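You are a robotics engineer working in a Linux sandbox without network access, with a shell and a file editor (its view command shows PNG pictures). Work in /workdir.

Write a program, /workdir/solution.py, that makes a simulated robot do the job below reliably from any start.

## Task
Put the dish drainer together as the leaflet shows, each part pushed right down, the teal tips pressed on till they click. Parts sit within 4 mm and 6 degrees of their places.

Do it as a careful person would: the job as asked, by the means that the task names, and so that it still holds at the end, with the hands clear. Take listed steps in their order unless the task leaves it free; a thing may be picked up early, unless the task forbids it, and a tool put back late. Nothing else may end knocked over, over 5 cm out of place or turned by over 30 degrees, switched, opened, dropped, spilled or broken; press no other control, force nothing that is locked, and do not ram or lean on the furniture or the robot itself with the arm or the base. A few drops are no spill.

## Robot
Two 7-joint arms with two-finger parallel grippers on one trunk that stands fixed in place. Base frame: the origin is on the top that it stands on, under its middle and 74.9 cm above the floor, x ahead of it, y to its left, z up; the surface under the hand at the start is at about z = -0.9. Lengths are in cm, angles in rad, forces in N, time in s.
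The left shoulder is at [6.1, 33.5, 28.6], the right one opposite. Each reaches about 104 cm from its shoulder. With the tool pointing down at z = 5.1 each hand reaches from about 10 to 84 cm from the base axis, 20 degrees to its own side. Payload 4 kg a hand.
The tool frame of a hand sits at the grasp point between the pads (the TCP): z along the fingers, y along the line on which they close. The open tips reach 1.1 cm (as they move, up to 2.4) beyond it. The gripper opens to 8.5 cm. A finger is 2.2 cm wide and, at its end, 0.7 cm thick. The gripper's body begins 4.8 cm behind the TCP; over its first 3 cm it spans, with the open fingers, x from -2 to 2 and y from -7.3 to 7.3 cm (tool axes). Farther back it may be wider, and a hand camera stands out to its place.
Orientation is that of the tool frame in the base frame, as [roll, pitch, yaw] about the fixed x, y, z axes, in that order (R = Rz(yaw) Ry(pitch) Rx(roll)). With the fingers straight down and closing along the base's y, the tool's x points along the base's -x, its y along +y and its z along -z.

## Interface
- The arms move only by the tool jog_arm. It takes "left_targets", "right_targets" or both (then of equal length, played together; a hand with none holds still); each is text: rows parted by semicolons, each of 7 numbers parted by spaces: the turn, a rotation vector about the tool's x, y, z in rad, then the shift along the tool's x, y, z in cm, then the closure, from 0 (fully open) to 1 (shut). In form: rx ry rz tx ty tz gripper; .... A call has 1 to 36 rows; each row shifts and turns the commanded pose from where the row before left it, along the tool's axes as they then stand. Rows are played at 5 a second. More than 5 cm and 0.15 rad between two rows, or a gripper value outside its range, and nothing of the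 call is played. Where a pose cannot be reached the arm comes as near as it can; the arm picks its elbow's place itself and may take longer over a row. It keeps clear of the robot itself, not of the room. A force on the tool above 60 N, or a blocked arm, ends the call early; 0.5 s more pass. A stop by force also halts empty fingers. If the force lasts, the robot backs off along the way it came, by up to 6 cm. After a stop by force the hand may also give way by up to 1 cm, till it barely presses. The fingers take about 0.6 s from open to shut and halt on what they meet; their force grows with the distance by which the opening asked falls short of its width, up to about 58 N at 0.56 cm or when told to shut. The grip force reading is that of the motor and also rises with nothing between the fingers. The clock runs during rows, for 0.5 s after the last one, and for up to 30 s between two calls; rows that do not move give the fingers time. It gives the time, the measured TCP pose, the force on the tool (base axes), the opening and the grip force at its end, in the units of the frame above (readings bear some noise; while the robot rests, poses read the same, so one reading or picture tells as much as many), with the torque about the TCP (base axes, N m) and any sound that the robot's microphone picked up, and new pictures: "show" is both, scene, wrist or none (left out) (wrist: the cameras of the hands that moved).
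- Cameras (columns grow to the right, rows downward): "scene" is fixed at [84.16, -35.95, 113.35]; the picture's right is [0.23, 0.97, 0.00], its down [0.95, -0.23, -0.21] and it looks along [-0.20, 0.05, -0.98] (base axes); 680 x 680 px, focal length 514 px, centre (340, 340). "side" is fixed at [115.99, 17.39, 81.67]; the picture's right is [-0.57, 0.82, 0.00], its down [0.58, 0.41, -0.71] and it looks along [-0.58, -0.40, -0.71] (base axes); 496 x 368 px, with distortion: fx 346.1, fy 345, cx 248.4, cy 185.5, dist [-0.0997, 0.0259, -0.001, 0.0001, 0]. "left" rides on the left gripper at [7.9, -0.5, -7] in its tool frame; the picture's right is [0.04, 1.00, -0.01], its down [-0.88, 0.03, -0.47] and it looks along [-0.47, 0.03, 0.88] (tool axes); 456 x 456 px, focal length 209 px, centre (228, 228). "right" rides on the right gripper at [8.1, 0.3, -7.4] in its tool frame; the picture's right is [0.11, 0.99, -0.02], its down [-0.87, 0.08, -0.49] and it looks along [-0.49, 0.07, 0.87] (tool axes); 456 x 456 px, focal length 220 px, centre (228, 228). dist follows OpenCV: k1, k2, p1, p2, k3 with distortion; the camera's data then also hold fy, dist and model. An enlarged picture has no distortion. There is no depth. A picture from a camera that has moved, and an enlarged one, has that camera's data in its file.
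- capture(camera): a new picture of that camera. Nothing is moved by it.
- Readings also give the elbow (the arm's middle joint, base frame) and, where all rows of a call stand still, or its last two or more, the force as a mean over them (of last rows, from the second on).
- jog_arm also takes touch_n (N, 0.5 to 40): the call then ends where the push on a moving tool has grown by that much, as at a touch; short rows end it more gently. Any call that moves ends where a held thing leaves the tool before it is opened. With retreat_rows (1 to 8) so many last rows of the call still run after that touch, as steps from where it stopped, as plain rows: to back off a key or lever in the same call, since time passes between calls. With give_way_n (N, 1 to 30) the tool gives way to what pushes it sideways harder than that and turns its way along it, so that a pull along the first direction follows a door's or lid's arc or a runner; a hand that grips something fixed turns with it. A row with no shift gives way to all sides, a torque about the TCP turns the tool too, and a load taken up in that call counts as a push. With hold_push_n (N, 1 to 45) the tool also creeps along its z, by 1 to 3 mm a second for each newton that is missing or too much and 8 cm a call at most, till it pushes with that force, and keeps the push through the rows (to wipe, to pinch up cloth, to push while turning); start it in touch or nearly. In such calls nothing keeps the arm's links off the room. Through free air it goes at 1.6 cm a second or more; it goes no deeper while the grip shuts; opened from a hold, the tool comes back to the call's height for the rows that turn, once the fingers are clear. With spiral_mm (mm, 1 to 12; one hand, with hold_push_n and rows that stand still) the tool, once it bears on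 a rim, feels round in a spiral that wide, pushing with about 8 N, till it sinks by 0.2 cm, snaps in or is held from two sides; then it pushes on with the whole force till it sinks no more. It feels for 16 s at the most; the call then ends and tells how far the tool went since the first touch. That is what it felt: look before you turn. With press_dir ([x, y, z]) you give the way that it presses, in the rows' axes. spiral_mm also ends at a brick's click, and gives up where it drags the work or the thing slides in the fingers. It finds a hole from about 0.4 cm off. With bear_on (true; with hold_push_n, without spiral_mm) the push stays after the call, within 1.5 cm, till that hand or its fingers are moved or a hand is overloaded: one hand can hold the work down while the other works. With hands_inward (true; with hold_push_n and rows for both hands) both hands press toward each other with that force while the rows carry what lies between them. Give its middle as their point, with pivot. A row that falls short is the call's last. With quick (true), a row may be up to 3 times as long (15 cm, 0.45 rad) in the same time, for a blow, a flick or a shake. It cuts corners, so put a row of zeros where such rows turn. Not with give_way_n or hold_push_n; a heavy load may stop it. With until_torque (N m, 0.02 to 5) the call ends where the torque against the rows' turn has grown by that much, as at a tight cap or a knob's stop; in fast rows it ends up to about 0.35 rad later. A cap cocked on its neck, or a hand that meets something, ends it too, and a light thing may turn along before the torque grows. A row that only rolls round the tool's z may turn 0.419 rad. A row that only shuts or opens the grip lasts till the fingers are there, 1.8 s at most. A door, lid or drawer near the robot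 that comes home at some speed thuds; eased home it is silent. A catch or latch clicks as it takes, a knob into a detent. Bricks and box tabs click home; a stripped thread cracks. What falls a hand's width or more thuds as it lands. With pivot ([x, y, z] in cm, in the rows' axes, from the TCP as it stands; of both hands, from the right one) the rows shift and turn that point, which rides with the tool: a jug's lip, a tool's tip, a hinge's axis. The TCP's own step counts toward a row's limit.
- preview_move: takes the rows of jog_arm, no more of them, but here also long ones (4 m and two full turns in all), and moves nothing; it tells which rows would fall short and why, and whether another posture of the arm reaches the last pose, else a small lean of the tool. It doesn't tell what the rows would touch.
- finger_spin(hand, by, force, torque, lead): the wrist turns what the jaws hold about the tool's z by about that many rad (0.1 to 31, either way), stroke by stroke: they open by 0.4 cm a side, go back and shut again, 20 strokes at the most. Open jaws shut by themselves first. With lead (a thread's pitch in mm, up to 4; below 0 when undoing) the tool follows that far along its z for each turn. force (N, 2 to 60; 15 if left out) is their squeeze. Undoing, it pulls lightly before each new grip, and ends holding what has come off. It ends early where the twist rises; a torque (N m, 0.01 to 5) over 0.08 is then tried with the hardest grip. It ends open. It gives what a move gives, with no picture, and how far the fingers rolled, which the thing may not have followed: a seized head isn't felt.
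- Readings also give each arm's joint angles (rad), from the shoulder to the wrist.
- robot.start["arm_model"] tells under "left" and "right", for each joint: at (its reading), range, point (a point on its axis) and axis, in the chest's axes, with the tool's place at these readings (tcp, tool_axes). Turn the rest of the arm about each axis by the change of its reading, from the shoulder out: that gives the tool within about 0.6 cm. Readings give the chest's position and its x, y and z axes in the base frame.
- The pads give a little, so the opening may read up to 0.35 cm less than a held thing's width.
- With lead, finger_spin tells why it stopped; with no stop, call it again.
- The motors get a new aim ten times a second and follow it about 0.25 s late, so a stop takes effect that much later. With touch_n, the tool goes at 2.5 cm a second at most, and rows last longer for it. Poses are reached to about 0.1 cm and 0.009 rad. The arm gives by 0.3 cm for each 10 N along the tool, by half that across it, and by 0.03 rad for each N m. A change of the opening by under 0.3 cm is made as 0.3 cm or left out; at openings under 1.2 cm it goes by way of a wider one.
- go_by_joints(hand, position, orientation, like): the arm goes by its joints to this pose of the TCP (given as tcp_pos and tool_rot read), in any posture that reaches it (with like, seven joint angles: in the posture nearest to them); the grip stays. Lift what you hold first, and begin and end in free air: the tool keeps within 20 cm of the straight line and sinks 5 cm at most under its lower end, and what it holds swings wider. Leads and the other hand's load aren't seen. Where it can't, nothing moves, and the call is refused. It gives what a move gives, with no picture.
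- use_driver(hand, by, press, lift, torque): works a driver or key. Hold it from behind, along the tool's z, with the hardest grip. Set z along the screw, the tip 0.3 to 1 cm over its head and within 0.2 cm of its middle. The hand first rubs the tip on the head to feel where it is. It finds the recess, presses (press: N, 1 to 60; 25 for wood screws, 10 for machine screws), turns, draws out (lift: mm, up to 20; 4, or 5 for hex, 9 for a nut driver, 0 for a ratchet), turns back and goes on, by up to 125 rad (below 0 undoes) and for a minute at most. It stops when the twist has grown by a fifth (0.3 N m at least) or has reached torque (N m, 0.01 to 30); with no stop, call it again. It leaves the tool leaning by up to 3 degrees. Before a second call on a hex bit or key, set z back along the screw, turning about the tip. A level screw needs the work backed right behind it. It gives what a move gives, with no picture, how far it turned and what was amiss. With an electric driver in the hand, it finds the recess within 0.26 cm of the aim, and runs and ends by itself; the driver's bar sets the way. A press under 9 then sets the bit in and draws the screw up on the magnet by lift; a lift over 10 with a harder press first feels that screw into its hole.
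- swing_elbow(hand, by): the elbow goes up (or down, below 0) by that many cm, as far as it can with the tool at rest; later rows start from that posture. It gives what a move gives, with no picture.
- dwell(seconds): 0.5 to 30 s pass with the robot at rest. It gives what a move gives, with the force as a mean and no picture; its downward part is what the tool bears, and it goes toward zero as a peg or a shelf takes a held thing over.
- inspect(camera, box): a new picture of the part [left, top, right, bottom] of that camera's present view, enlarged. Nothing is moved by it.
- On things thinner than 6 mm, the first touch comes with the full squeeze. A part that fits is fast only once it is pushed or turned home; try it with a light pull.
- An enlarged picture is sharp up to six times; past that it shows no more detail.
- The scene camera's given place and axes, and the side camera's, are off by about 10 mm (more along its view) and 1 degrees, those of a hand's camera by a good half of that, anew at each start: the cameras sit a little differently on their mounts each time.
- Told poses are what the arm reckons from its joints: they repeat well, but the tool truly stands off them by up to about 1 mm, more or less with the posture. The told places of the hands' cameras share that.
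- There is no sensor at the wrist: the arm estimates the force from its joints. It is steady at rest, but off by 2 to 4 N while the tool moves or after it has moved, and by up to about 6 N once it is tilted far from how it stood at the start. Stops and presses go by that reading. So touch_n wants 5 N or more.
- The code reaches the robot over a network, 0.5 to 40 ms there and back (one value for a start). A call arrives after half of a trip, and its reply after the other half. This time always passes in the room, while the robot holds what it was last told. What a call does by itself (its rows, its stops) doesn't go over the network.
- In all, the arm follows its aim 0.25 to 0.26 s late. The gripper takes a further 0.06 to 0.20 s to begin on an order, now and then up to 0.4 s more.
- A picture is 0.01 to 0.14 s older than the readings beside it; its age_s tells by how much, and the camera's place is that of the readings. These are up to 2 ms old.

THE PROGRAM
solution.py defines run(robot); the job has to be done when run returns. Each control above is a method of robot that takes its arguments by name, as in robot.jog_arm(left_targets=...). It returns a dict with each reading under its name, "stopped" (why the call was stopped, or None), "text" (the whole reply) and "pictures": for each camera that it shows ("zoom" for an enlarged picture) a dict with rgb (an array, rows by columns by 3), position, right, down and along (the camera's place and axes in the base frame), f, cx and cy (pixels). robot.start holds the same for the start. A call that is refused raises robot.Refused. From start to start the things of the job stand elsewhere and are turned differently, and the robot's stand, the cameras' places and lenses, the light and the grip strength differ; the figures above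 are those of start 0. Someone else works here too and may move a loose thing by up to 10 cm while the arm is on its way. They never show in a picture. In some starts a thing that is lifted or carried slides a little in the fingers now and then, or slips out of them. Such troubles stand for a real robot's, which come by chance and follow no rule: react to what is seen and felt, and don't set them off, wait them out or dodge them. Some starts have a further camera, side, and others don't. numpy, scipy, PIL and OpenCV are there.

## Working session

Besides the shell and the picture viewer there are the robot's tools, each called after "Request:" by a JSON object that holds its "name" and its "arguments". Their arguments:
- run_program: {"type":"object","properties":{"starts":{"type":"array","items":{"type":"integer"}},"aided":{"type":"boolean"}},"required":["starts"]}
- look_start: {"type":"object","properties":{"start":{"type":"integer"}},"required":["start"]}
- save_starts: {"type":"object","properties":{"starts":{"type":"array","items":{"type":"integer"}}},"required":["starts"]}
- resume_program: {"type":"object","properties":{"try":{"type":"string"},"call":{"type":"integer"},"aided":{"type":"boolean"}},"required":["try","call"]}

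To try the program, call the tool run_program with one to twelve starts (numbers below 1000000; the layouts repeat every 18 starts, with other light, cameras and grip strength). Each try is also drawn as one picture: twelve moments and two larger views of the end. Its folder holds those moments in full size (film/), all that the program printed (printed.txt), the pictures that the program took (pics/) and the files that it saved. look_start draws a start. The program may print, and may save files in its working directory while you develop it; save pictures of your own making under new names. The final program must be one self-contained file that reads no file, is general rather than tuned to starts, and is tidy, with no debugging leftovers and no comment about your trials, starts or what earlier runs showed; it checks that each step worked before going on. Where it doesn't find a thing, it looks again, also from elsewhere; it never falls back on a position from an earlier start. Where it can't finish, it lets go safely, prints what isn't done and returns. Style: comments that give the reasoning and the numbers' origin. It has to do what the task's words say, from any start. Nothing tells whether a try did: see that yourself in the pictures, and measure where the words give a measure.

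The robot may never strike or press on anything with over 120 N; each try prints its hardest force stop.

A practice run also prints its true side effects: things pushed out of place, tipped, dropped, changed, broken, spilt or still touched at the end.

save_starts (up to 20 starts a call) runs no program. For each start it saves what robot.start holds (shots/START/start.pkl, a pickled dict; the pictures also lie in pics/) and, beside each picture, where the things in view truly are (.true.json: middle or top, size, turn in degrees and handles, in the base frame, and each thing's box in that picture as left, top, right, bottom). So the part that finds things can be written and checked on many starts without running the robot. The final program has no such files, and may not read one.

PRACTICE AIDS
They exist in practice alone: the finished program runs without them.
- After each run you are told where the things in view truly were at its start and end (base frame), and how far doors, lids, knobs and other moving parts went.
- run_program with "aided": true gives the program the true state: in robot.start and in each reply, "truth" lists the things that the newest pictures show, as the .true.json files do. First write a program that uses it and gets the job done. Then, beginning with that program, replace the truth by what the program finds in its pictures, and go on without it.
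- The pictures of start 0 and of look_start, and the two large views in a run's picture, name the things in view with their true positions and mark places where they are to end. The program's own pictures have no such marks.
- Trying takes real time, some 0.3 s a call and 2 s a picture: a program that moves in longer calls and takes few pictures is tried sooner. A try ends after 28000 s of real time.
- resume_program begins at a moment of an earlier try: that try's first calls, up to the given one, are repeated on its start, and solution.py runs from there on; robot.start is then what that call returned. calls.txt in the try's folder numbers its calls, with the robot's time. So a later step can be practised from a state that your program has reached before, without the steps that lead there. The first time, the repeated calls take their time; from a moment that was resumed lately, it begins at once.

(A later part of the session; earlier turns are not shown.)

```bash
cd /workdir && cat src/g_survey.py
```

```text
# --------------------------------------------------------------------------
# Surveying the table with the hand cameras.
# --------------------------------------------------------------------------

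OVER_LEAFLET = 32.0     # a TCP height that clears the standing leaflet (26 cm) and all else
OVER_KIT = 13.0         # the height above the table that clears all parts, loose or fitted

MOUNT_ERROR = np.repeat([0.8, 0.012], 3)    # the hand cameras' stated error
FOUND, SURE = 0.5, 0.72     # the shares of its edges that a thing has to show: at least, and to leave no doubt

# Camera stations round a target: cm outward, cm to the left, twist of the hand, height.
# Calibration needs both twists to tell the mount from the base's place, and several heights for the scale.
CALIBRATION_STATIONS = [(-8, 0, 0.0, 50), (2, 0, -1.3, 36), (16, 0, 0.0, 40), (2, 0, 1.3, 36), (6, 0, 0.0, 25)]
SEARCH_STATIONS = [(0, 24, 0.8, 41), (20, 0, 0.0, 41), (0, -24, -0.8, 41), (-14, 0, 0.0, 43), (0, 0, 0.0, 41)]


def settling(thing, across=0.5, up=0.003, tilt=1e-4, yaw=0.1):
    """The leeway of a thing that stays on its support. Only the divider can rock, in its stand."""
    if thing.kind == "divider" and tilt_of(thing.frame) < 0.2:
        return np.array([across, across, up, 0.1 * across, tilt, yaw]), pose(UP)
    return leeway(across, up, tilt, yaw, pose((0, 0, HEIGHT.get(thing.kind, 0) / 2), thing.frame[:3, :3].T))


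def showing(thing):
    """Wood on a table of any colour shows fewer of its edges than the parts do."""
    return 0.6 if thing.kind in TRAYS else 1.0


class Survey:
    """Takes the cameras round the table to fill the scene and to keep it true."""

    def __init__(self, rig):
        self.rig, self.scene = rig, rig.scene
        self.fresh = False  # whether nothing has been taken since the last recount

    # ---- Getting about

    @staticmethod
    def home(arm):
        """Out to the arm's own side, clear of the work and of the other arm."""
        side = np.sign(arm.shoulder[1])
        return pointing_down(arm.shoulder + [28, side * 26, 11], side * 0.75)

    def park(self, arm):
        """Send an arm home, and undo any twist that its joints have gathered."""
        if length(arm.aim[:3, 3] - self.home(arm)[:3, 3]) > 2:
            arm.travel(self.home(arm), OVER_LEAFLET + 6)     # with room for a held part
        if abs(wrap(arm.joints[[2, 4]])).max() > 0.4:
            arm.unwind(self.home(arm))

    def views_from(self, arm, stations, points, finest):
        """Look at some points from stations round them."""
        self.park(self.rig.other(arm))
        target, views = (points.min(0) + points.max(0)) / 2, []
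        for outward, left, twist, height in stations:
            eye = np.append(target[:2], height) + apply(turned(z=arm.bearing(target)), [outward, left, 0])
            for _ in range(3):
                tool = arm.within_reach(arm.looking_at(target, eye, arm.bearing(eye) + twist))
                eye = apply(tool, self.scene.brackets[arm.side][:3, 3])
            over_target = max(length(end[:2, 3] - target[:2]) for end in (arm.aim, tool)) < 12
            arm.travel(tool, 0 if over_target else OVER_LEAFLET, opening=WIDE)
            views = self.rig.look(arm.side, points, 2.0, finest) + views    # the last, central station leads
        return views

    # ---- The base, the cameras and the trays

    def begin(self):
        """Find the base, calibrate both cameras on it, then find the trays and what stands on them."""
        rig, scene = self.rig, self.scene
        for arm in rig.arms.values():
            arm.move(arm.within_reach(raised(arm.aim, 42 - arm.aim[2, 3])), opening=WIDE)
        lookouts = {side: [] for side in rig.arms}
        for ahead, aside in ((45, 22), (52, 35), (35, 16)):
            for side, arm in rig.arms.items():
                arm.unwind(pointing_down((ahead, aside * np.sign(arm.shoulder[1]), 44), 0, 0.3))
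            latest = {side: rig.look(side, finest=0.13) for side in rig.arms}
            for side in rig.arms:
                lookouts[side] += latest[side]
            if self.find_base(latest):
                break
        else:
            raise Trouble("the drainer's base was not found")
        self.calibrate()
        for kind in TRAYS:
            self.find_tray(kind, lookouts.values())
        for tray in scene.all("peg tray") + scene.all("hoop tray"):
            self.search(tray.frame[:3, 3], [kind for kind in KIT if ("hoop" in kind) == ("hoop" in tray.kind)])
        if any(map(self.missing, KIT)):
            self.recount(scene.base.frame[:3, 3])

    def find_base(self, lookouts):
        """Seek the base in each camera's views by itself, as the cameras do not yet agree."""
        guesses = []
        for views in lookouts.values():
            planes = Planes(views, (52, 0), np.array([36, 56]))
            guesses += [(*planes.flat_guesses("base", scale, -0.5)[0], scale, views)
                        for scale in np.arange(0.88, 1.12, 0.03)]
        for _, frame, self.scene.scale, views in sorted(guesses, key=lambda guess: -guess[0])[:3]:
            base = Thing("base", frame)
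            share, _ = self.scene.fit({base: leeway(1, 0.3, 0.02, 0.05)}, views, FROM_GUESS, scale=True)[base]
            D("base guess", round(share, 2), self.scene.scale, frame[:3, 3], yaw_of(frame))
            if share > FOUND:
                base.frame = pose(base.frame[:3, 3], (0, 0, yaw_of(base.frame)))
                self.scene.things.append(base)
                return True
        return False

    def calibrate(self):
        """Find how each camera truly sits, and the kit's scale, from views of the level base."""
        rig, scene, base = self.rig, self.scene, self.scene.base
        for arm in rig.arms.values():
            views = self.views_from(arm, CALIBRATION_STATIONS, scene.balls([base], 5)[:, :3], 0.06)
            stations = [list(group) for _, group in itertools.groupby(views, lambda view: view.station)]
            views = [view for station in stations if self.lock_on(station) for view in station]
            free, mount = {base: leeway(2, 2, 1e-4, 0.05)}, (arm.side, MOUNT_ERROR)
            scene.fit(free, views, FROM_NEAR[2:], 0.03, mount, scale=True)
            D("CAL0", scene.scale * 30, base.frame[:3, 3], scene.mounts[arm.side][:3, 3], turn_of(scene.mounts[arm.side]))
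            # The finger tips in the picture tie the camera to the place that matters most.
            pads = Thing("pads", np.eye(4))
            pads.hand = arm.side
            views += rig.look(arm.side, SHAPES["pads"].at(arm.tool).skin(2)[:, :3])
            result = scene.fit(free | {pads: None}, views, FROM_NEAR, 0.03, mount, scale=True)
            D("CAL1", scene.scale * 30, base.frame[:3, 3], scene.mounts[arm.side][:3, 3], turn_of(scene.mounts[arm.side]), np.array(list(result.values()))[:, 0], len(views))
            if result[base][0] < 0.7:
                raise Trouble(f"the {arm.side} camera could not be calibrated")
            self.park(arm)

    def lock_on(self, views):
        """Turn and shift a camera station until the base that it sees falls on the known one."""
        scene, base = self.scene, self.scene.base
        yaws = yaw_of(base.frame) + np.arange(-0.06, 0.07, 0.02)
        planes = Planes(views, base.frame[:3, 3], 24)
        _, seen = max((planes.flat_guesses("base", scene.scale, scene.table + step, yaws)[0] for step in (-1.5, 0, 1.5)),
                      key=lambda guess: guess[0])
        seen = Thing("base", seen)
        scene.things.remove(base)
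        share, _ = scene.fit({seen: leeway(1, 1, 0.02, 0.05)}, views, FROM_GUESS)[seen]
        scene.things.append(base)
        for view in views:
            view.shift = inverse(view.frame) @ base.frame @ inverse(seen.frame) @ view.frame
        D("lock", round(share, 2), views[0].shift[:3, 3])
        return share > 0.7

    def follow_base(self, views):
        """Fit the base to these views, seeking it round its last place if it has been moved."""
        scene, base, last = self.scene, self.scene.base, self.scene.base.frame

        def fit_from(frame):
            scene.put(base, frame)
            for view in views:
                view.shift = np.eye(4)
            return scene.fit({base: leeway(0.5, 0.02, 1e-4, 0.03)}, views, FROM_GUESS, sway=0.1)[base][0]

        if fit_from(last) > SURE:
            return True
        yaws, guesses = yaw_of(last) + np.arange(-0.9, 0.9, 0.03), [last]
        for _, group in itertools.groupby(views, lambda view: view.camera):
            planes = Planes(list(group), last[:3, 3], 32)
            guesses += [frame for _, frame in planes.flat_guesses("base", scene.scale, scene.table, yaws, 3)]
        share = fit_from(max(guesses, key=fit_from))
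        D("  BASE refound", share, (base.frame - last)[:3, 3], yaw_of(base.frame) - yaw_of(last))
        if share < FOUND:
            scene.put(base, last)
        return share >= FOUND

    def find_tray(self, kind, lookouts):
        """A tray only tells where to look first and what is in the fingers' way."""
        guesses = [(*guess, views) for views in lookouts for guess in
                   Planes(views, views[0].eye, 52).flat_guesses(kind, self.scene.scale, self.scene.table, count=2)]
        for _, frame, views in sorted(guesses, key=lambda guess: -guess[0]):
            if self.missing(kind):
                self.admit(*self.fit_standing(kind, frame, views), FOUND)

    # ---- The parts

    def missing(self, kind):
        return KIT.get(kind, 1) - len(self.scene.all(kind))

    def credible(self, share, count, thing, least):
        """Whether such a thing is missing, and this one shows enough of its edges, has room and rests."""
        enough = 80 if thing.kind == "tip" else 150     # a third of what five stations show of a free one
        return (self.missing(thing.kind) and share > least * showing(thing) and count >= enough
                and self.scene.overlap(thing) < 0.25 and self.scene.supported(thing))

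    def admit(self, share, count, thing, least):
        if self.credible(share, count, thing, least):
            D("  FOUND" if tilt_of(thing.frame) > 0.1 or least < SURE and thing.kind in KIT else "  confirm", thing.kind, round(share, 2), count, thing.frame[:3, 3], "up", thing.frame[2, :3])
            self.scene.things.append(thing)

    def recount(self, spot):
        """Search round a spot, then ever farther afield, until every part is accounted for."""
        ring = [spot + apply(turned(z=angle), [26, 0, 0]) for angle in np.arange(6) * np.pi / 3]
        flats = sorted((thing.frame[:3, 3] for thing in self.scene.all(*FLAT_KINDS)), key=lambda at: length(at - spot))
        queue, searched, doubtful = [spot, *flats[:2], *ring, *flats[2:]], [], []
        while queue and (not searched or any(map(self.missing, KIT))):
            middle = np.maximum(queue.pop(0), [22, -np.inf, 0])      # the hands have to stay off the trunk
            if all(length(middle[:2] - other[:2]) > 9 for other in searched):
                searched.append(middle)
                fits = [fit for fit in self.search(middle, KIT) if self.credible(*fit, FOUND)]
                doubtful += fits
                if fits:    # the likeliest one is next looked at squarely
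                    part = max(fits, key=lambda fit: evidence(*fit[:2]))[2]
                    queue.insert(0, self.scene.centre(part))
        for fit in sorted(doubtful, key=lambda fit: -evidence(*fit[:2])):
            self.admit(*fit, FOUND)
        self.fresh = True

    def search(self, middle, kinds, half=15):
        """Look at a square of the table from five sides, with the nearest free hand."""
        arm = next(arm for arm in self.rig.nearest(middle) if all(thing.hand != arm.side for thing in self.scene.things))
        corners = np.array(list(itertools.product((-half, half), (-half, half), (0, 8))))
        corners = np.append(middle[:2], self.scene.table) + apply(turned(z=arm.bearing(middle)), corners)
        views = self.views_from(arm, SEARCH_STATIONS, corners, 0.07)
        D("SEARCH", middle[:2].round(3).tolist(), min(v.n for v in views), len(views))
        self.review(views, middle, half)
        return self.find_parts(views, Planes(views, middle, half + 6), kinds)

    def review(self, views, middle, half):
        """Bring the known things round a middle up to date, and forget those that are gone."""
        scene, free = self.scene, {}
        if length(scene.base.frame[:2, 3] - middle[:2]) < half + 10 and self.follow_base(views):
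            free[scene.base] = None
        for thing in scene.all(*TRAYS) + scene.loose():
            if length(thing.frame[:2, 3] - middle[:2]) < 1.4 * half:
                last = thing.frame
                share, count = scene.locate(thing, settling(thing), views)
                if share > FOUND * showing(thing) and count >= 40:
                    free[thing] = settling(thing)
                elif count >= 40:
                    D("  gone?", thing.kind, round(share, 2), count, last[:3, 3])
                    scene.things.remove(thing)
                else:
                    thing.frame = last
        scene.fit(free, views, FROM_NEAR, sway=0.05)
        for kind in TRAYS:
            if self.missing(kind):
                self.find_tray(kind, [views])

    def find_parts(self, views, planes, kinds):
        """Add the missing parts that clearly show. Returns all fits, for those that only may."""
        scene, standing, fallen = self.scene, [], []
        for place in scene.places:
            if (place.kind in kinds and self.missing(place.kind) and place.tried and not place.part
                    and planes.holds(place.frame(scene)[:3, 3])):
                standing.append(self.fit_seated(Thing(place.kind, place.frame(scene)), place, views))
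                self.admit(*standing[-1], SURE)
        for kind in filter(self.missing, kinds):
            for frame in planes.standing_guesses(kind, scene.scale, scene.table + TRAY_FLOOR * scene.scale):
                if self.missing(kind):
                    standing.append(self.fit_standing(kind, frame, views))
                    self.admit(*standing[-1], SURE)
        for kind in filter(self.missing, kinds):
            fits = [self.fit_fallen(kind, frame, views) for frame in planes.fallen_guesses(kind, scene, 10)]
            for fit in sorted(fits, key=lambda fit: -evidence(*fit[:2])):
                D("   fallen", kind, round(fit[0], 2), fit[1], (fit[2].frame @ scene.middle(kind))[:3, 3], "up", fit[2].frame[2, :3], "overlap %.2f gap %.2f" % (scene.overlap(fit[2]), scene.above_floor(fit[2])))
                self.admit(*fit, SURE)
            fallen += fits
        for fit in sorted(standing, key=lambda fit: -fit[0]):     # these may have lost their feet in a shadow
            self.admit(*fit, (FOUND + SURE) / 2)
        return standing + fallen

    def fit_standing(self, kind, guess, views):
        """Fit an upright thing from a guess, if there is room for it. Returns share, count, thing."""
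        thing = Thing(kind, guess)
        return *(self.scene.locate(thing, settling(thing), views) if self.scene.overlap(thing) < 0.6 else (0, 0)), thing

    def fit_seated(self, part, place, views):
        """Fit a part that is in its place, if perhaps not right down. Returns share, count, part."""
        scene, fits = self.scene, []
        if place.on:
            place.on.part.frame = place.on.frame(scene, place.on.part.frame)
        around = {place.host(scene): leeway(0.03, 0.02, 0.008, 0.02), scene.base: leeway(0.3, 0.05, 1e-4, 0.01)}
        scene.fit(around, views, FROM_NEAR, sway=0.1)
        for height in (0, 0.5, 1.1):
            # Hoops rock in their sockets, and a tip that has not clicked may sit askew.
            tilt = 0.02 if "hoop" in part.kind else 0.12 if part.kind == "tip" and height else 0.008
            part.frame, play = raised(place.frame(scene, part.frame), height), leeway(0.08, 0.15, tilt, 0.008)
            share, count = scene.fit({part: play}, views, FROM_NEAR[1:3], hunt=[part])[part]
            fits.append((evidence(share - 0.06 * height, count), part.frame, play))
        _, part.frame, play = max(fits, key=lambda fit: fit[0])
        return *scene.fit(around | {part: play}, views, FROM_NEAR[1:], sway=0.1)[part], part

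    def fit_fallen(self, kind, guess, views):
        """Fit a part from a rough guess that leaves open which end is which. Returns share, count, part."""
        scene, middle = self.scene, self.scene.middle(kind)
        if kind == "tip":       # it can rest on either end, on its side, or on its bevel
            turns = [turned(), turned(x=np.pi)] + [turned(z=k * np.pi / 4) @ turned(x=tilt)
                                                   for k in range(8) for tilt in (np.pi / 2, 2.45)]
            starts = [pose((guess @ middle)[:3, 3]) @ turn @ inverse(middle) for turn in turns]
        else:
            ways = {"holder": 4, "divider": 2, "peg": 2}.get(kind, 1)
            starts = [guess @ about(middle, turned(x=2 * np.pi * k / ways)) for k in range(ways)]
        play, fits = 0.2 if kind == "tip" else 0.08, []
        for _ in range(3):      # a guess can be farther off than one hunt goes
            for part in (Thing(kind, frame) for frame in starts):
                part.frame = raised(part.frame, max(0, -scene.above_floor(part)))
                fits.append((*scene.locate(part, leeway(0.4, 0.4, play, play, middle), views), part))
            share, count, part = max(fits, key=lambda fit: evidence(*fit[:2]) if fit[1] > 50 else -np.inf)
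            starts = [part.frame] if 0.35 < share < 0.9 else []

        # Most parts come to rest flat on a floor, which gives their tilt and height more exactly.
        up = part.frame[2, :3]
        if kind in ROUND_KINDS:     # spun so that its x axis is level
            part.frame, up = part.frame @ turned(z=-np.arctan2(up[0], up[1])), np.array([0, length(up[:2]), up[2]])
        face = np.sign(up) * (abs(up) == abs(up).max())
        if face @ up > np.cos(2 * play) and abs(scene.above_floor(part)) < 0.5:
            flat = Thing(kind, part.frame @ about(middle, turned(*unit(np.cross(face, up)) * np.arccos(min(face @ up, 1)))))
            flat.frame = raised(flat.frame, -scene.above_floor(flat))
            fit = scene.locate(flat, settling(flat, 0.2), views)
            if fit[0] > share - 0.06:
                return max(fit[0], share), fit[1], flat
        return share, count, part

    def free_spot(self, arm):
        """The plainest patch of table, 20 cm wide, between an arm and the tray on its side."""
        scene, side = self.scene, np.sign(arm.shoulder[1])
        middle = np.array([max(scene.base.frame[0, 3] - 22, 28), scene.base.frame[1, 3] + 40 * side, scene.table])
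        self.park(self.rig.other(arm))
        eye = np.append(middle[:2], OVER_LEAFLET + 16)
        arm.travel(arm.within_reach(arm.looking_at(middle, eye, arm.bearing(middle))), OVER_LEAFLET + 6)
        planes = Planes(self.rig.look(arm.side), middle, 26)
        layers = np.array([planes.slice(feature, scene.table) for feature in ("blue", "teal")])
        bare = np.nanmedian(layers[:, 80:-80, 80:-80], (1, 2), keepdims=True)
        odd = np.nan_to_num(abs(layers - bare), nan=0.1).sum(0)
        known = scene.balls([thing for thing in scene.things if not thing.hand], 2)[:, :2]
        marks = planes.corner + np.argwhere(ndimage.uniform_filter(odd, 10).T[::10, ::10] > 0.4) * 10 * CELL
        scene.clutter[arm.side] = [(*mark, scene.table + height, 1.5) for mark in marks
                                   if length(known - mark).min() > 3 for height in (4, 7)]
        odd, taken = ndimage.uniform_filter(odd, int(20 / CELL)), np.r_[known, marks]

        def cost(spot):
            x, y = ((spot[:2] - planes.corner) / CELL).astype(int)
            return (odd[y, x] + 0.004 * length(spot - middle) + 0.05 * max(0, 10 - length(taken - spot[:2]).min())
                    + 0.015 * max(0, 36 - length(spot[:2] - arm.shoulder[:2]))
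                    + 0.03 * max(0, 38 - abs(spot[1] - scene.base.frame[1, 3])))    # toward the leaflet

        spot = min((middle + [x, y, 0] for x in range(-10, 15, 2) for y in range(-8, 15, 2)), key=cost)
        D("  SPOT", arm.side, spot, round(cost(spot), 2))
        return spot
```

```bash
cd /workdir && cat src/h_plan.py
```

```text
# --------------------------------------------------------------------------
# Planning: how to hold the parts, and from where to watch.
# --------------------------------------------------------------------------

LET_GO = 0.4    # by how much the fingers open to let go; the hoops leave room for little more
APPROACH = 2.2  # how far the hand comes and goes along its fingers; farther off it moves straight down or up
PAD = 1.1       # half a finger's width
AWKWARD = 10.5  # the cost above which a plan is a last resort; parts that stand cost 0 to 8

# tool is in the part's frame; contact is the pinched point in the tool frame.
Grasp = collections.namedtuple("Grasp", "cost tool contact width")
# pick is the tool's pose in the part's frame, put its pose in the goal's frame.
Plan = collections.namedtuple("Plan", "cost part arm grasp opening pick put goal")

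# Points that roughly enclose the wrist, the camera and the fingers, in the tool frame.
FINGER_TIPS = np.array([*itertools.product((-PAD, PAD), (-2, 2), (2.4,))])
HAND_CLOUD = np.array([*itertools.product((-4, 4), (-4, 4), range(-35, -6, 7)), *itertools.product((9.5,), (-2, 2), (-7, -13)),
                       *itertools.product((0,), (-5, 5), (1.1,)), *itertools.product((0,), (-7.3, 7.3), (-4,)), *FINGER_TIPS])


def has_fallen(frame):
    return tilt_of(frame) > 0.3


def before(tool, above=2.3):
    """The pose from which the hand comes to a grasp; by default that of its last look."""
    return raised(tool @ pose((0, 0, -APPROACH)), above)


def pinches(kind):
    """Where a part is pinched, and where else once it has fallen: point, yaw of the hand, width, cost."""
    top, across = HEIGHT[kind], np.pi / 2
    if "hoop" in kind:      # by the bar, or by a leg
        return ([((x, 0, top - WIRE), 0, 2 * WIRE, 0.4 * abs(x)) for x in (0, -0.8, 0.8, -1.6, 1.6)],
                [((x, 0, top - 2.5 - down), yaw, 2 * WIRE, 1 + 0.4 * down) for x in (-HOOP_SPAN, HOOP_SPAN)
                 for yaw in (0, across) for down in np.arange(0, top - 3, 1.2)])
    if kind == "holder":    # right across, or by an end wall
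        return ([((0, y, 7.3), across, 5.6, 0.3 * abs(y)) for y in (0, -1.5, 1.5, -3, 3)]
                + [((0, y, 7.3), 0, 0.28, 3) for y in (-4.36, 4.36)],
                [((0, y, z), across, 5.6, 1) for y in (-3, 0, 3) for z in (1.3, 4.25)]
                + [((x, y, 7.7), 0, 0.28, 3) for x in (-1, 0, 1) for y in (-4.36, 4.36)])
    if kind == "divider":   # by the faces of its tab, or by its edges or other faces
        return ([((0, 0, 9.7), 0, 0.4, 0)],
                [((0, 0, 9.8), across, 2.74, 0.5)] + [((0, 0, z), across, 4.9, 1) for z in (1.5, 4, 6.5)]
                + [((x, 0, z), 0, 0.4, 1) for x, z in ((0, 1), (-1.5, 4), (1.5, 4))])
    if kind == "peg":
        return [((0, 0, 7.4), 0, 1.2, 0)], [((0, 0, z), 0, 1.2, 0.3 * (7.4 - z)) for z in np.arange(7.4, 0, -1.3)]
    return [((0, 0, 0.9), 0, 1.7, 0)], [((0, 0, 0.7), 0, 1.7, 0)]


# How far the finger tips go past the pinched point; the deeper, the more a part can slide and still be held.
DEPTHS = {"low hoop": (1.7, 1.0, 0.5), "tall hoop": (1.7, 1.0, 0.5), "holder": (1.5, 0.4),
          "divider": (1.4, 0.5), "peg": (1.3, 0.6), "tip": (0.6, 0.3, 0.1)}
LYING_HEIGHT = {"low hoop": WIRE, "tall hoop": WIRE, "holder": 0.9, "divider": 0.2, "peg": 0.6, "tip": 0.85}


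def grasps(kind, scale, fallen):
    """All ways to hold a part, from every side."""
    usual, other = pinches(kind)
    # Each pinch with: where on the pad (aside, deep), and a roll; a round bar can be taken aslant.
    holds = [(*pinch, 0, depth, 0.4 * rank, roll) for pinch in usual for rank, depth in enumerate(DEPTHS[kind])
             for roll in (np.arange(-2 - 6 * fallen, 3 + 6 * fallen) * 0.15 if "hoop" in kind else [0])]
    if fallen:
        # The floor lets the finger tips only just past a lying part, and a leaning pad only with its corner.
        low = max(LYING_HEIGHT[kind] * scale - 0.2, 0)
        inset = low / np.sqrt(2)
        spots = [(0, 1.2, 0), (0, low, 0.5), (PAD - inset, inset, 1), (inset - PAD, inset, 1)]
        if kind in ROUND_KINDS:     # these roll into corners, where the fingers have to stay over the rims
            spots += [(aside, low / 3, 2 + abs(aside)) for aside in (0, -0.45, 0.45, -0.85, 0.85)]
        rolls = (0, np.pi / 2) if kind == "tip" else (0,)   # a tip is as long as wide, and can be taken by its ends
        holds += [(*pinch, *spot, roll) for pinch in other for spot in spots for roll in rolls]
    found = []
    for point, yaw, width, cost, aside, depth, risk, roll in holds:
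        contact = np.array([aside, 0, finger_reach(width * scale) - depth])
        for lean in np.arange(-20, 20) * np.pi / 20:
            if abs(lean) < (0.1 if roll == np.pi / 2 else np.inf if fallen else 0.8):
                tool = pointing_down(np.array(point) * scale, yaw, roll=roll) @ turned(y=lean) @ pose(-contact)
                found.append(Grasp(cost + risk, tool, contact, width * scale))
    return found


def slant(tools):
    """A cost for leaning the hand, and more for tipping the line on which it closes."""
    lean, roll = np.arccos(np.clip(-tools[..., 2, 2], -1, 1)), np.arcsin(np.clip(tools[..., 2, 1], -1, 1))
    return lean + 1.5 * lean ** 2 + abs(roll)


class Room:
    """What is in a hand's way round a part that is, or is to be, at some pose."""

    def __init__(self, scene, part, frame):
        self.scene, self.foot = scene, scene.shape(part, frame).corners()[:, 2].min()
        others = scene.besides(part)
        flats = [thing for thing in others if thing.kind in FLAT_KINDS]
        self.ground, self.low = Shape.joined([scene.shape(thing) for thing in flats]), scene.balls(flats, 0.8)
        # The hand comes from above, so it cannot get under a bar.
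        bars = scene.balls([thing for thing in others if "hoop" in thing.kind], 0.8)
        curtains = np.concatenate([bars - [0, 0, drop, 0] for drop in (2, 4, 6)])
        self.parts = np.r_[scene.balls([thing for thing in others if thing not in flats], 0.8),
                           curtains[curtains[:, 2] > scene.table + 3]]
        self.clutter = np.reshape(sum(scene.clutter.values(), []), (-1, 4))
        # Whether the part would catch on another on its way up.
        own = scene.shape(part, frame).skin(0.8)[:, None]
        self.covered = ((length((self.parts - own)[..., :2]) < (self.parts + own)[..., 3] - 0.3)
                        & ((self.parts - own)[..., 2] > 0.3)).any()
        count = 24 if part.kind in ROUND_KINDS else 2
        self.twins = np.array([frame @ turned(z=2 * np.pi * i / count) for i in range(count)])

    def tools(self, grasp):
        """The poses for a grasp in which the hand leans by 57 degrees at most, with the fingers over the table."""
        tools = self.twins @ grasp.tool
        lowest = tools[:, 2, 3] - abs(tools[:, 2, :3]) @ [PAD, grasp.width / 2 + 1, finger_reach(grasp.width)]
        return tools[(tools[:, 2, 2] < -0.54) & (lowest > self.scene.table)]

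    def crowding(self, hand, tool, wanted):
        """A cost for how near the hand comes to other parts (wanted cm is ample) and to the ground."""
        def gap(balls):
            local = apply(inverse(tool), balls[:, :3])
            near = (abs(local[:, :2]) < np.minimum([4, 8] - local[:, 2:], 12)).all(1) & (local[:, 2] < 3.5)
            return (hand.distance(local[near]) - balls[near, 3]).min(initial=9)

        corners = apply(tool, hand.corners())
        to_ground = min(self.ground.distance(corners[corners[:, 2] < self.scene.table + 4]).min(initial=9),
                        corners[:, 2].min() - self.scene.table)
        passed = np.r_[self.parts, self.parts + np.append(APPROACH * tool[:3, 2], 0)]   # as the approach meets them
        to_parts = gap(passed) if to_ground > 0.08 else 0
        if to_parts < 0.1 or (to_ground := min(to_ground, gap(self.low))) < 0.08:
            return np.inf
        return (6 * max(0, 1 - to_parts / wanted) ** 2 + 3 * max(0, 1 - to_ground / 0.3) ** 2
                + 3 * (gap(self.clutter) < 0))


class Planner:
    """Weighs the ways to move a part. Costs add up; 0 is an upright hand with room to spare."""

    def __init__(self, rig):
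        self.rig, self.scene = rig, rig.scene
        self.shunned = []   # tool poses at which taking a part has failed

    def lifted(self, tool, load=None):
        """The tool pose at the height where the hand and a part in it just clear everything."""
        scene = self.scene
        points = apply(tool, np.r_[HAND_CLOUD, scene.shape(load).corners()] if load else HAND_CLOUD)
        skyline = np.maximum(scene.table + OVER_KIT * scene.scale, scene.leaflet_top(points))
        return raised(tool, (skyline - points[:, 2]).max())

    def strain(self, arm, tool, foot):
        """A cost for how hard a pose, and the lift from it, are on the arm, and for risking the leaflet."""
        top = raised(tool, self.scene.table + OVER_KIT * self.scene.scale - foot)
        if (arm.stretch(top) > ARM_REACH + 1.5      # the lift may slant a little
                or not all(map(arm.reaches, (tool, before(tool), arm.within_reach(top))))):
            return np.inf
        cloud = apply(tool, HAND_CLOUD)
        failures = sum(length(apply(other, FINGER_TIPS) - apply(tool, FINGER_TIPS)).max() < 0.8 for other in self.shunned)
        return (slant(tool) + 0.1 * arm.twist(tool) ** 2 + 0.012 * max(0, arm.stretch(top) - 66) ** 2 + 3 * failures
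                + 1.5 * np.clip(self.scene.leaflet_top(cloud) - cloud[:, 2] - 2, 0, 7).max())

    def best_pose(self, arm, room, grasp, hands, wanted, budget, yaw=None):
        """The cheapest (cost, tool pose, opening) for a grasp in a room, among (opening, its cost, shape)."""
        best = (budget, None, None)
        tools = [(self.strain(arm, tool, room.foot) + (0 if yaw is None else wrap(yaw_of(tool) - yaw) ** 2), tool)
                 for tool in room.tools(grasp)]
        for opening, cost, hand in hands:
            for strain, tool in sorted(tools, key=lambda entry: entry[0]):
                if cost + strain < best[0]:
                    best = min(best, (cost + strain + room.crowding(hand, tool, wanted), tool, opening),
                               key=lambda entry: entry[0])
        return best

    def plan(self, parts, goal, budget=16.0, ways=None):
        """The cheapest way to take one of the parts to a goal pose, or None."""
        scene, best = self.scene, None
        hand = functools.cache(scene.hand)
        closing = functools.cache(lambda side, *openings: Shape.joined([hand(side, opening) for opening in openings]))
        for part in parts:
            here, there = Room(scene, part, part.frame), Room(scene, part, goal)
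            own = scene.shape(part, np.eye(4)).skin(0.5)
            options = [(grasp.cost + sum(slant(room.tools(grasp)).min(initial=np.inf) for room in (here, there)), grasp)
                       for grasp in ways or grasps(part.kind, scene.scale, has_fallen(part.frame))]
            for (least, grasp), arm in itertools.product(sorted(options, key=lambda option: option[0]),
                                                         self.rig.arms.values()):
                if least >= budget:
                    break
                local = apply(inverse(grasp.tool), own[:, :3])
                hands = [(opening, risk, closing(arm.side, opening, grasp.width))
                         for gap, risk in ((0.8, 0), (0.5, 0.5), (0.3, 2)) for opening in [min(grasp.width + 2 * gap, WIDE)]
                         if (hand(arm.side, opening).distance(local) - own[:, 3]).min() > 0.2]
                # Reaching across to the other arm's side crowds the arm that is to watch.
                across = arm is self.rig.nearest(part.frame[:3, 3])[1]
                cost = grasp.cost + 0.5 * across + 4 * here.covered
                first, pick, opening = self.best_pose(arm, here, grasp, hands, 1.0, budget - cost)
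                if pick is None:
                    continue
                # The fingers hide a tip, unless the gap between them faces the watching camera.
                yaw = np.sign(arm.shoulder[1]) if part.kind == "tip" and not has_fallen(part.frame) else None
                parting = [(grasp.width + LET_GO, 0, hand(arm.side, grasp.width + LET_GO))]
                second, put, _ = self.best_pose(arm, there, grasp, parting, 0.2, budget - cost - first, yaw)
                if put is not None:
                    budget = cost + first + second
                    best = Plan(budget, part, arm, grasp, opening, inverse(part.frame) @ pick, inverse(goal) @ put, goal)
        return best

    def relay(self, part, goal, spot):
        """A plan to put a part on a free spot, so that it can be taken from there to the goal."""
        quarters = {"holder": (0, 1), "tip": (0, 1)}.get(part.kind, (1,))    # the others do not stand by themselves
        stops = []
        for quarter, yaw in itertools.product(quarters, np.arange(8) * np.pi / 4):
            stop = self.resting(part, spot, turned(z=yaw) @ turned(x=quarter * np.pi / 2))
            now, part.frame = part.frame, stop
            onward = self.plan([part], goal, AWKWARD)
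            part.frame = now
            stops += [(onward.cost, stop)] if onward else []
        best, budget = None, 24.0
        for onward, stop in sorted(stops, key=lambda entry: entry[0]):
            if plan := self.plan([part], stop, min(budget - onward, 16)):
                best, budget = plan, plan.cost + onward - 0.5
        return best

    def removal(self, part, spot):
        """A plan to set a part down on a free spot as it is; it is freer there, and may topple into a better pose."""
        plans = (self.plan([part], self.resting(part, spot, turned(z=yaw) @ part.frame)) for yaw in np.arange(4) * np.pi / 2)
        return next(filter(None, plans), None)

    def resting(self, part, spot, turn):
        """The pose in which a part, turned so, has its middle over a spot and just touches it."""
        frame = pose(spot, turn[:3, :3]) @ inverse(self.scene.middle(part.kind))
        balls = self.scene.shape(part, frame).skin(0.4)
        return raised(frame, spot[2] - (balls[:, 2] - balls[:, 3]).min())

    def lookout(self, arm, part, frame, tools):
        """A pose from which this arm's camera best watches the other arm work.

        The other hand passes through the tool poses and at the last has the part at frame.
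        Its own camera sees the part from one side only; the second view should add the rest.
        """
        scene, worker = self.scene, self.rig.other(arm)
        shape, target = scene.shape(part, frame), frame[:3, 3]
        cover = [scene.shape(t) for t in scene.things if t is not part] + [scene.hand(worker.side, 1.2).at(tools[-1])]
        swept = np.concatenate([worker.skeleton(joints) for joints in worker.postures(worker.path(tools))[::-3]])

        def information(eye):
            slope = Edges(shape, cover, eye, 0.15 if part.kind == "tip" else 0.3).slope(frame) / [1, 1, 1, 5, 5, 5]
            return slope.T @ slope * min(1, 45 / length(eye - target)) ** 2

        known = information(apply(tools[-1], scene.brackets[worker.side][:3, 3])) + 0.2 * np.eye(6)
        options = [(0, arm.aim)] * self.rig.sees(arm.side, target)
        for azimuth, distance in itertools.product(np.sign(arm.shoulder[1]) * np.arange(0.5, 2.7, 0.21), (28, 38, 50)):
            eye = np.append(target[:2] + distance * np.array([np.cos(azimuth), np.sin(azimuth)]), 38)
            tool = arm.looking_at(target, eye, arm.bearing(eye) + np.clip(wrap(azimuth - arm.bearing(eye)), -1, 1))
            tool[2, 3] = OVER_LEAFLET
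            if arm.reaches(tool) and length(tool[:2, 3] - arm.shoulder[:2]) > 25 and tool[0, 3] > 15:
                options.append((0.4, tool))
        options = [(cost + np.log(np.linalg.inv(known + information(apply(tool, scene.brackets[arm.side][:3, 3])))
                                  .diagonal()[:5].sum()), tool) for cost, tool in options]
        for _, tool in sorted(options, key=lambda option: option[0]):
            joints = arm.postures(arm.path([tool]))[-1]
            if tool[2, 3] > OVER_LEAFLET - 3 and length(arm.skeleton(joints)[:, None] - swept).min() > 17:
                return tool
        return Survey.home(arm)
```

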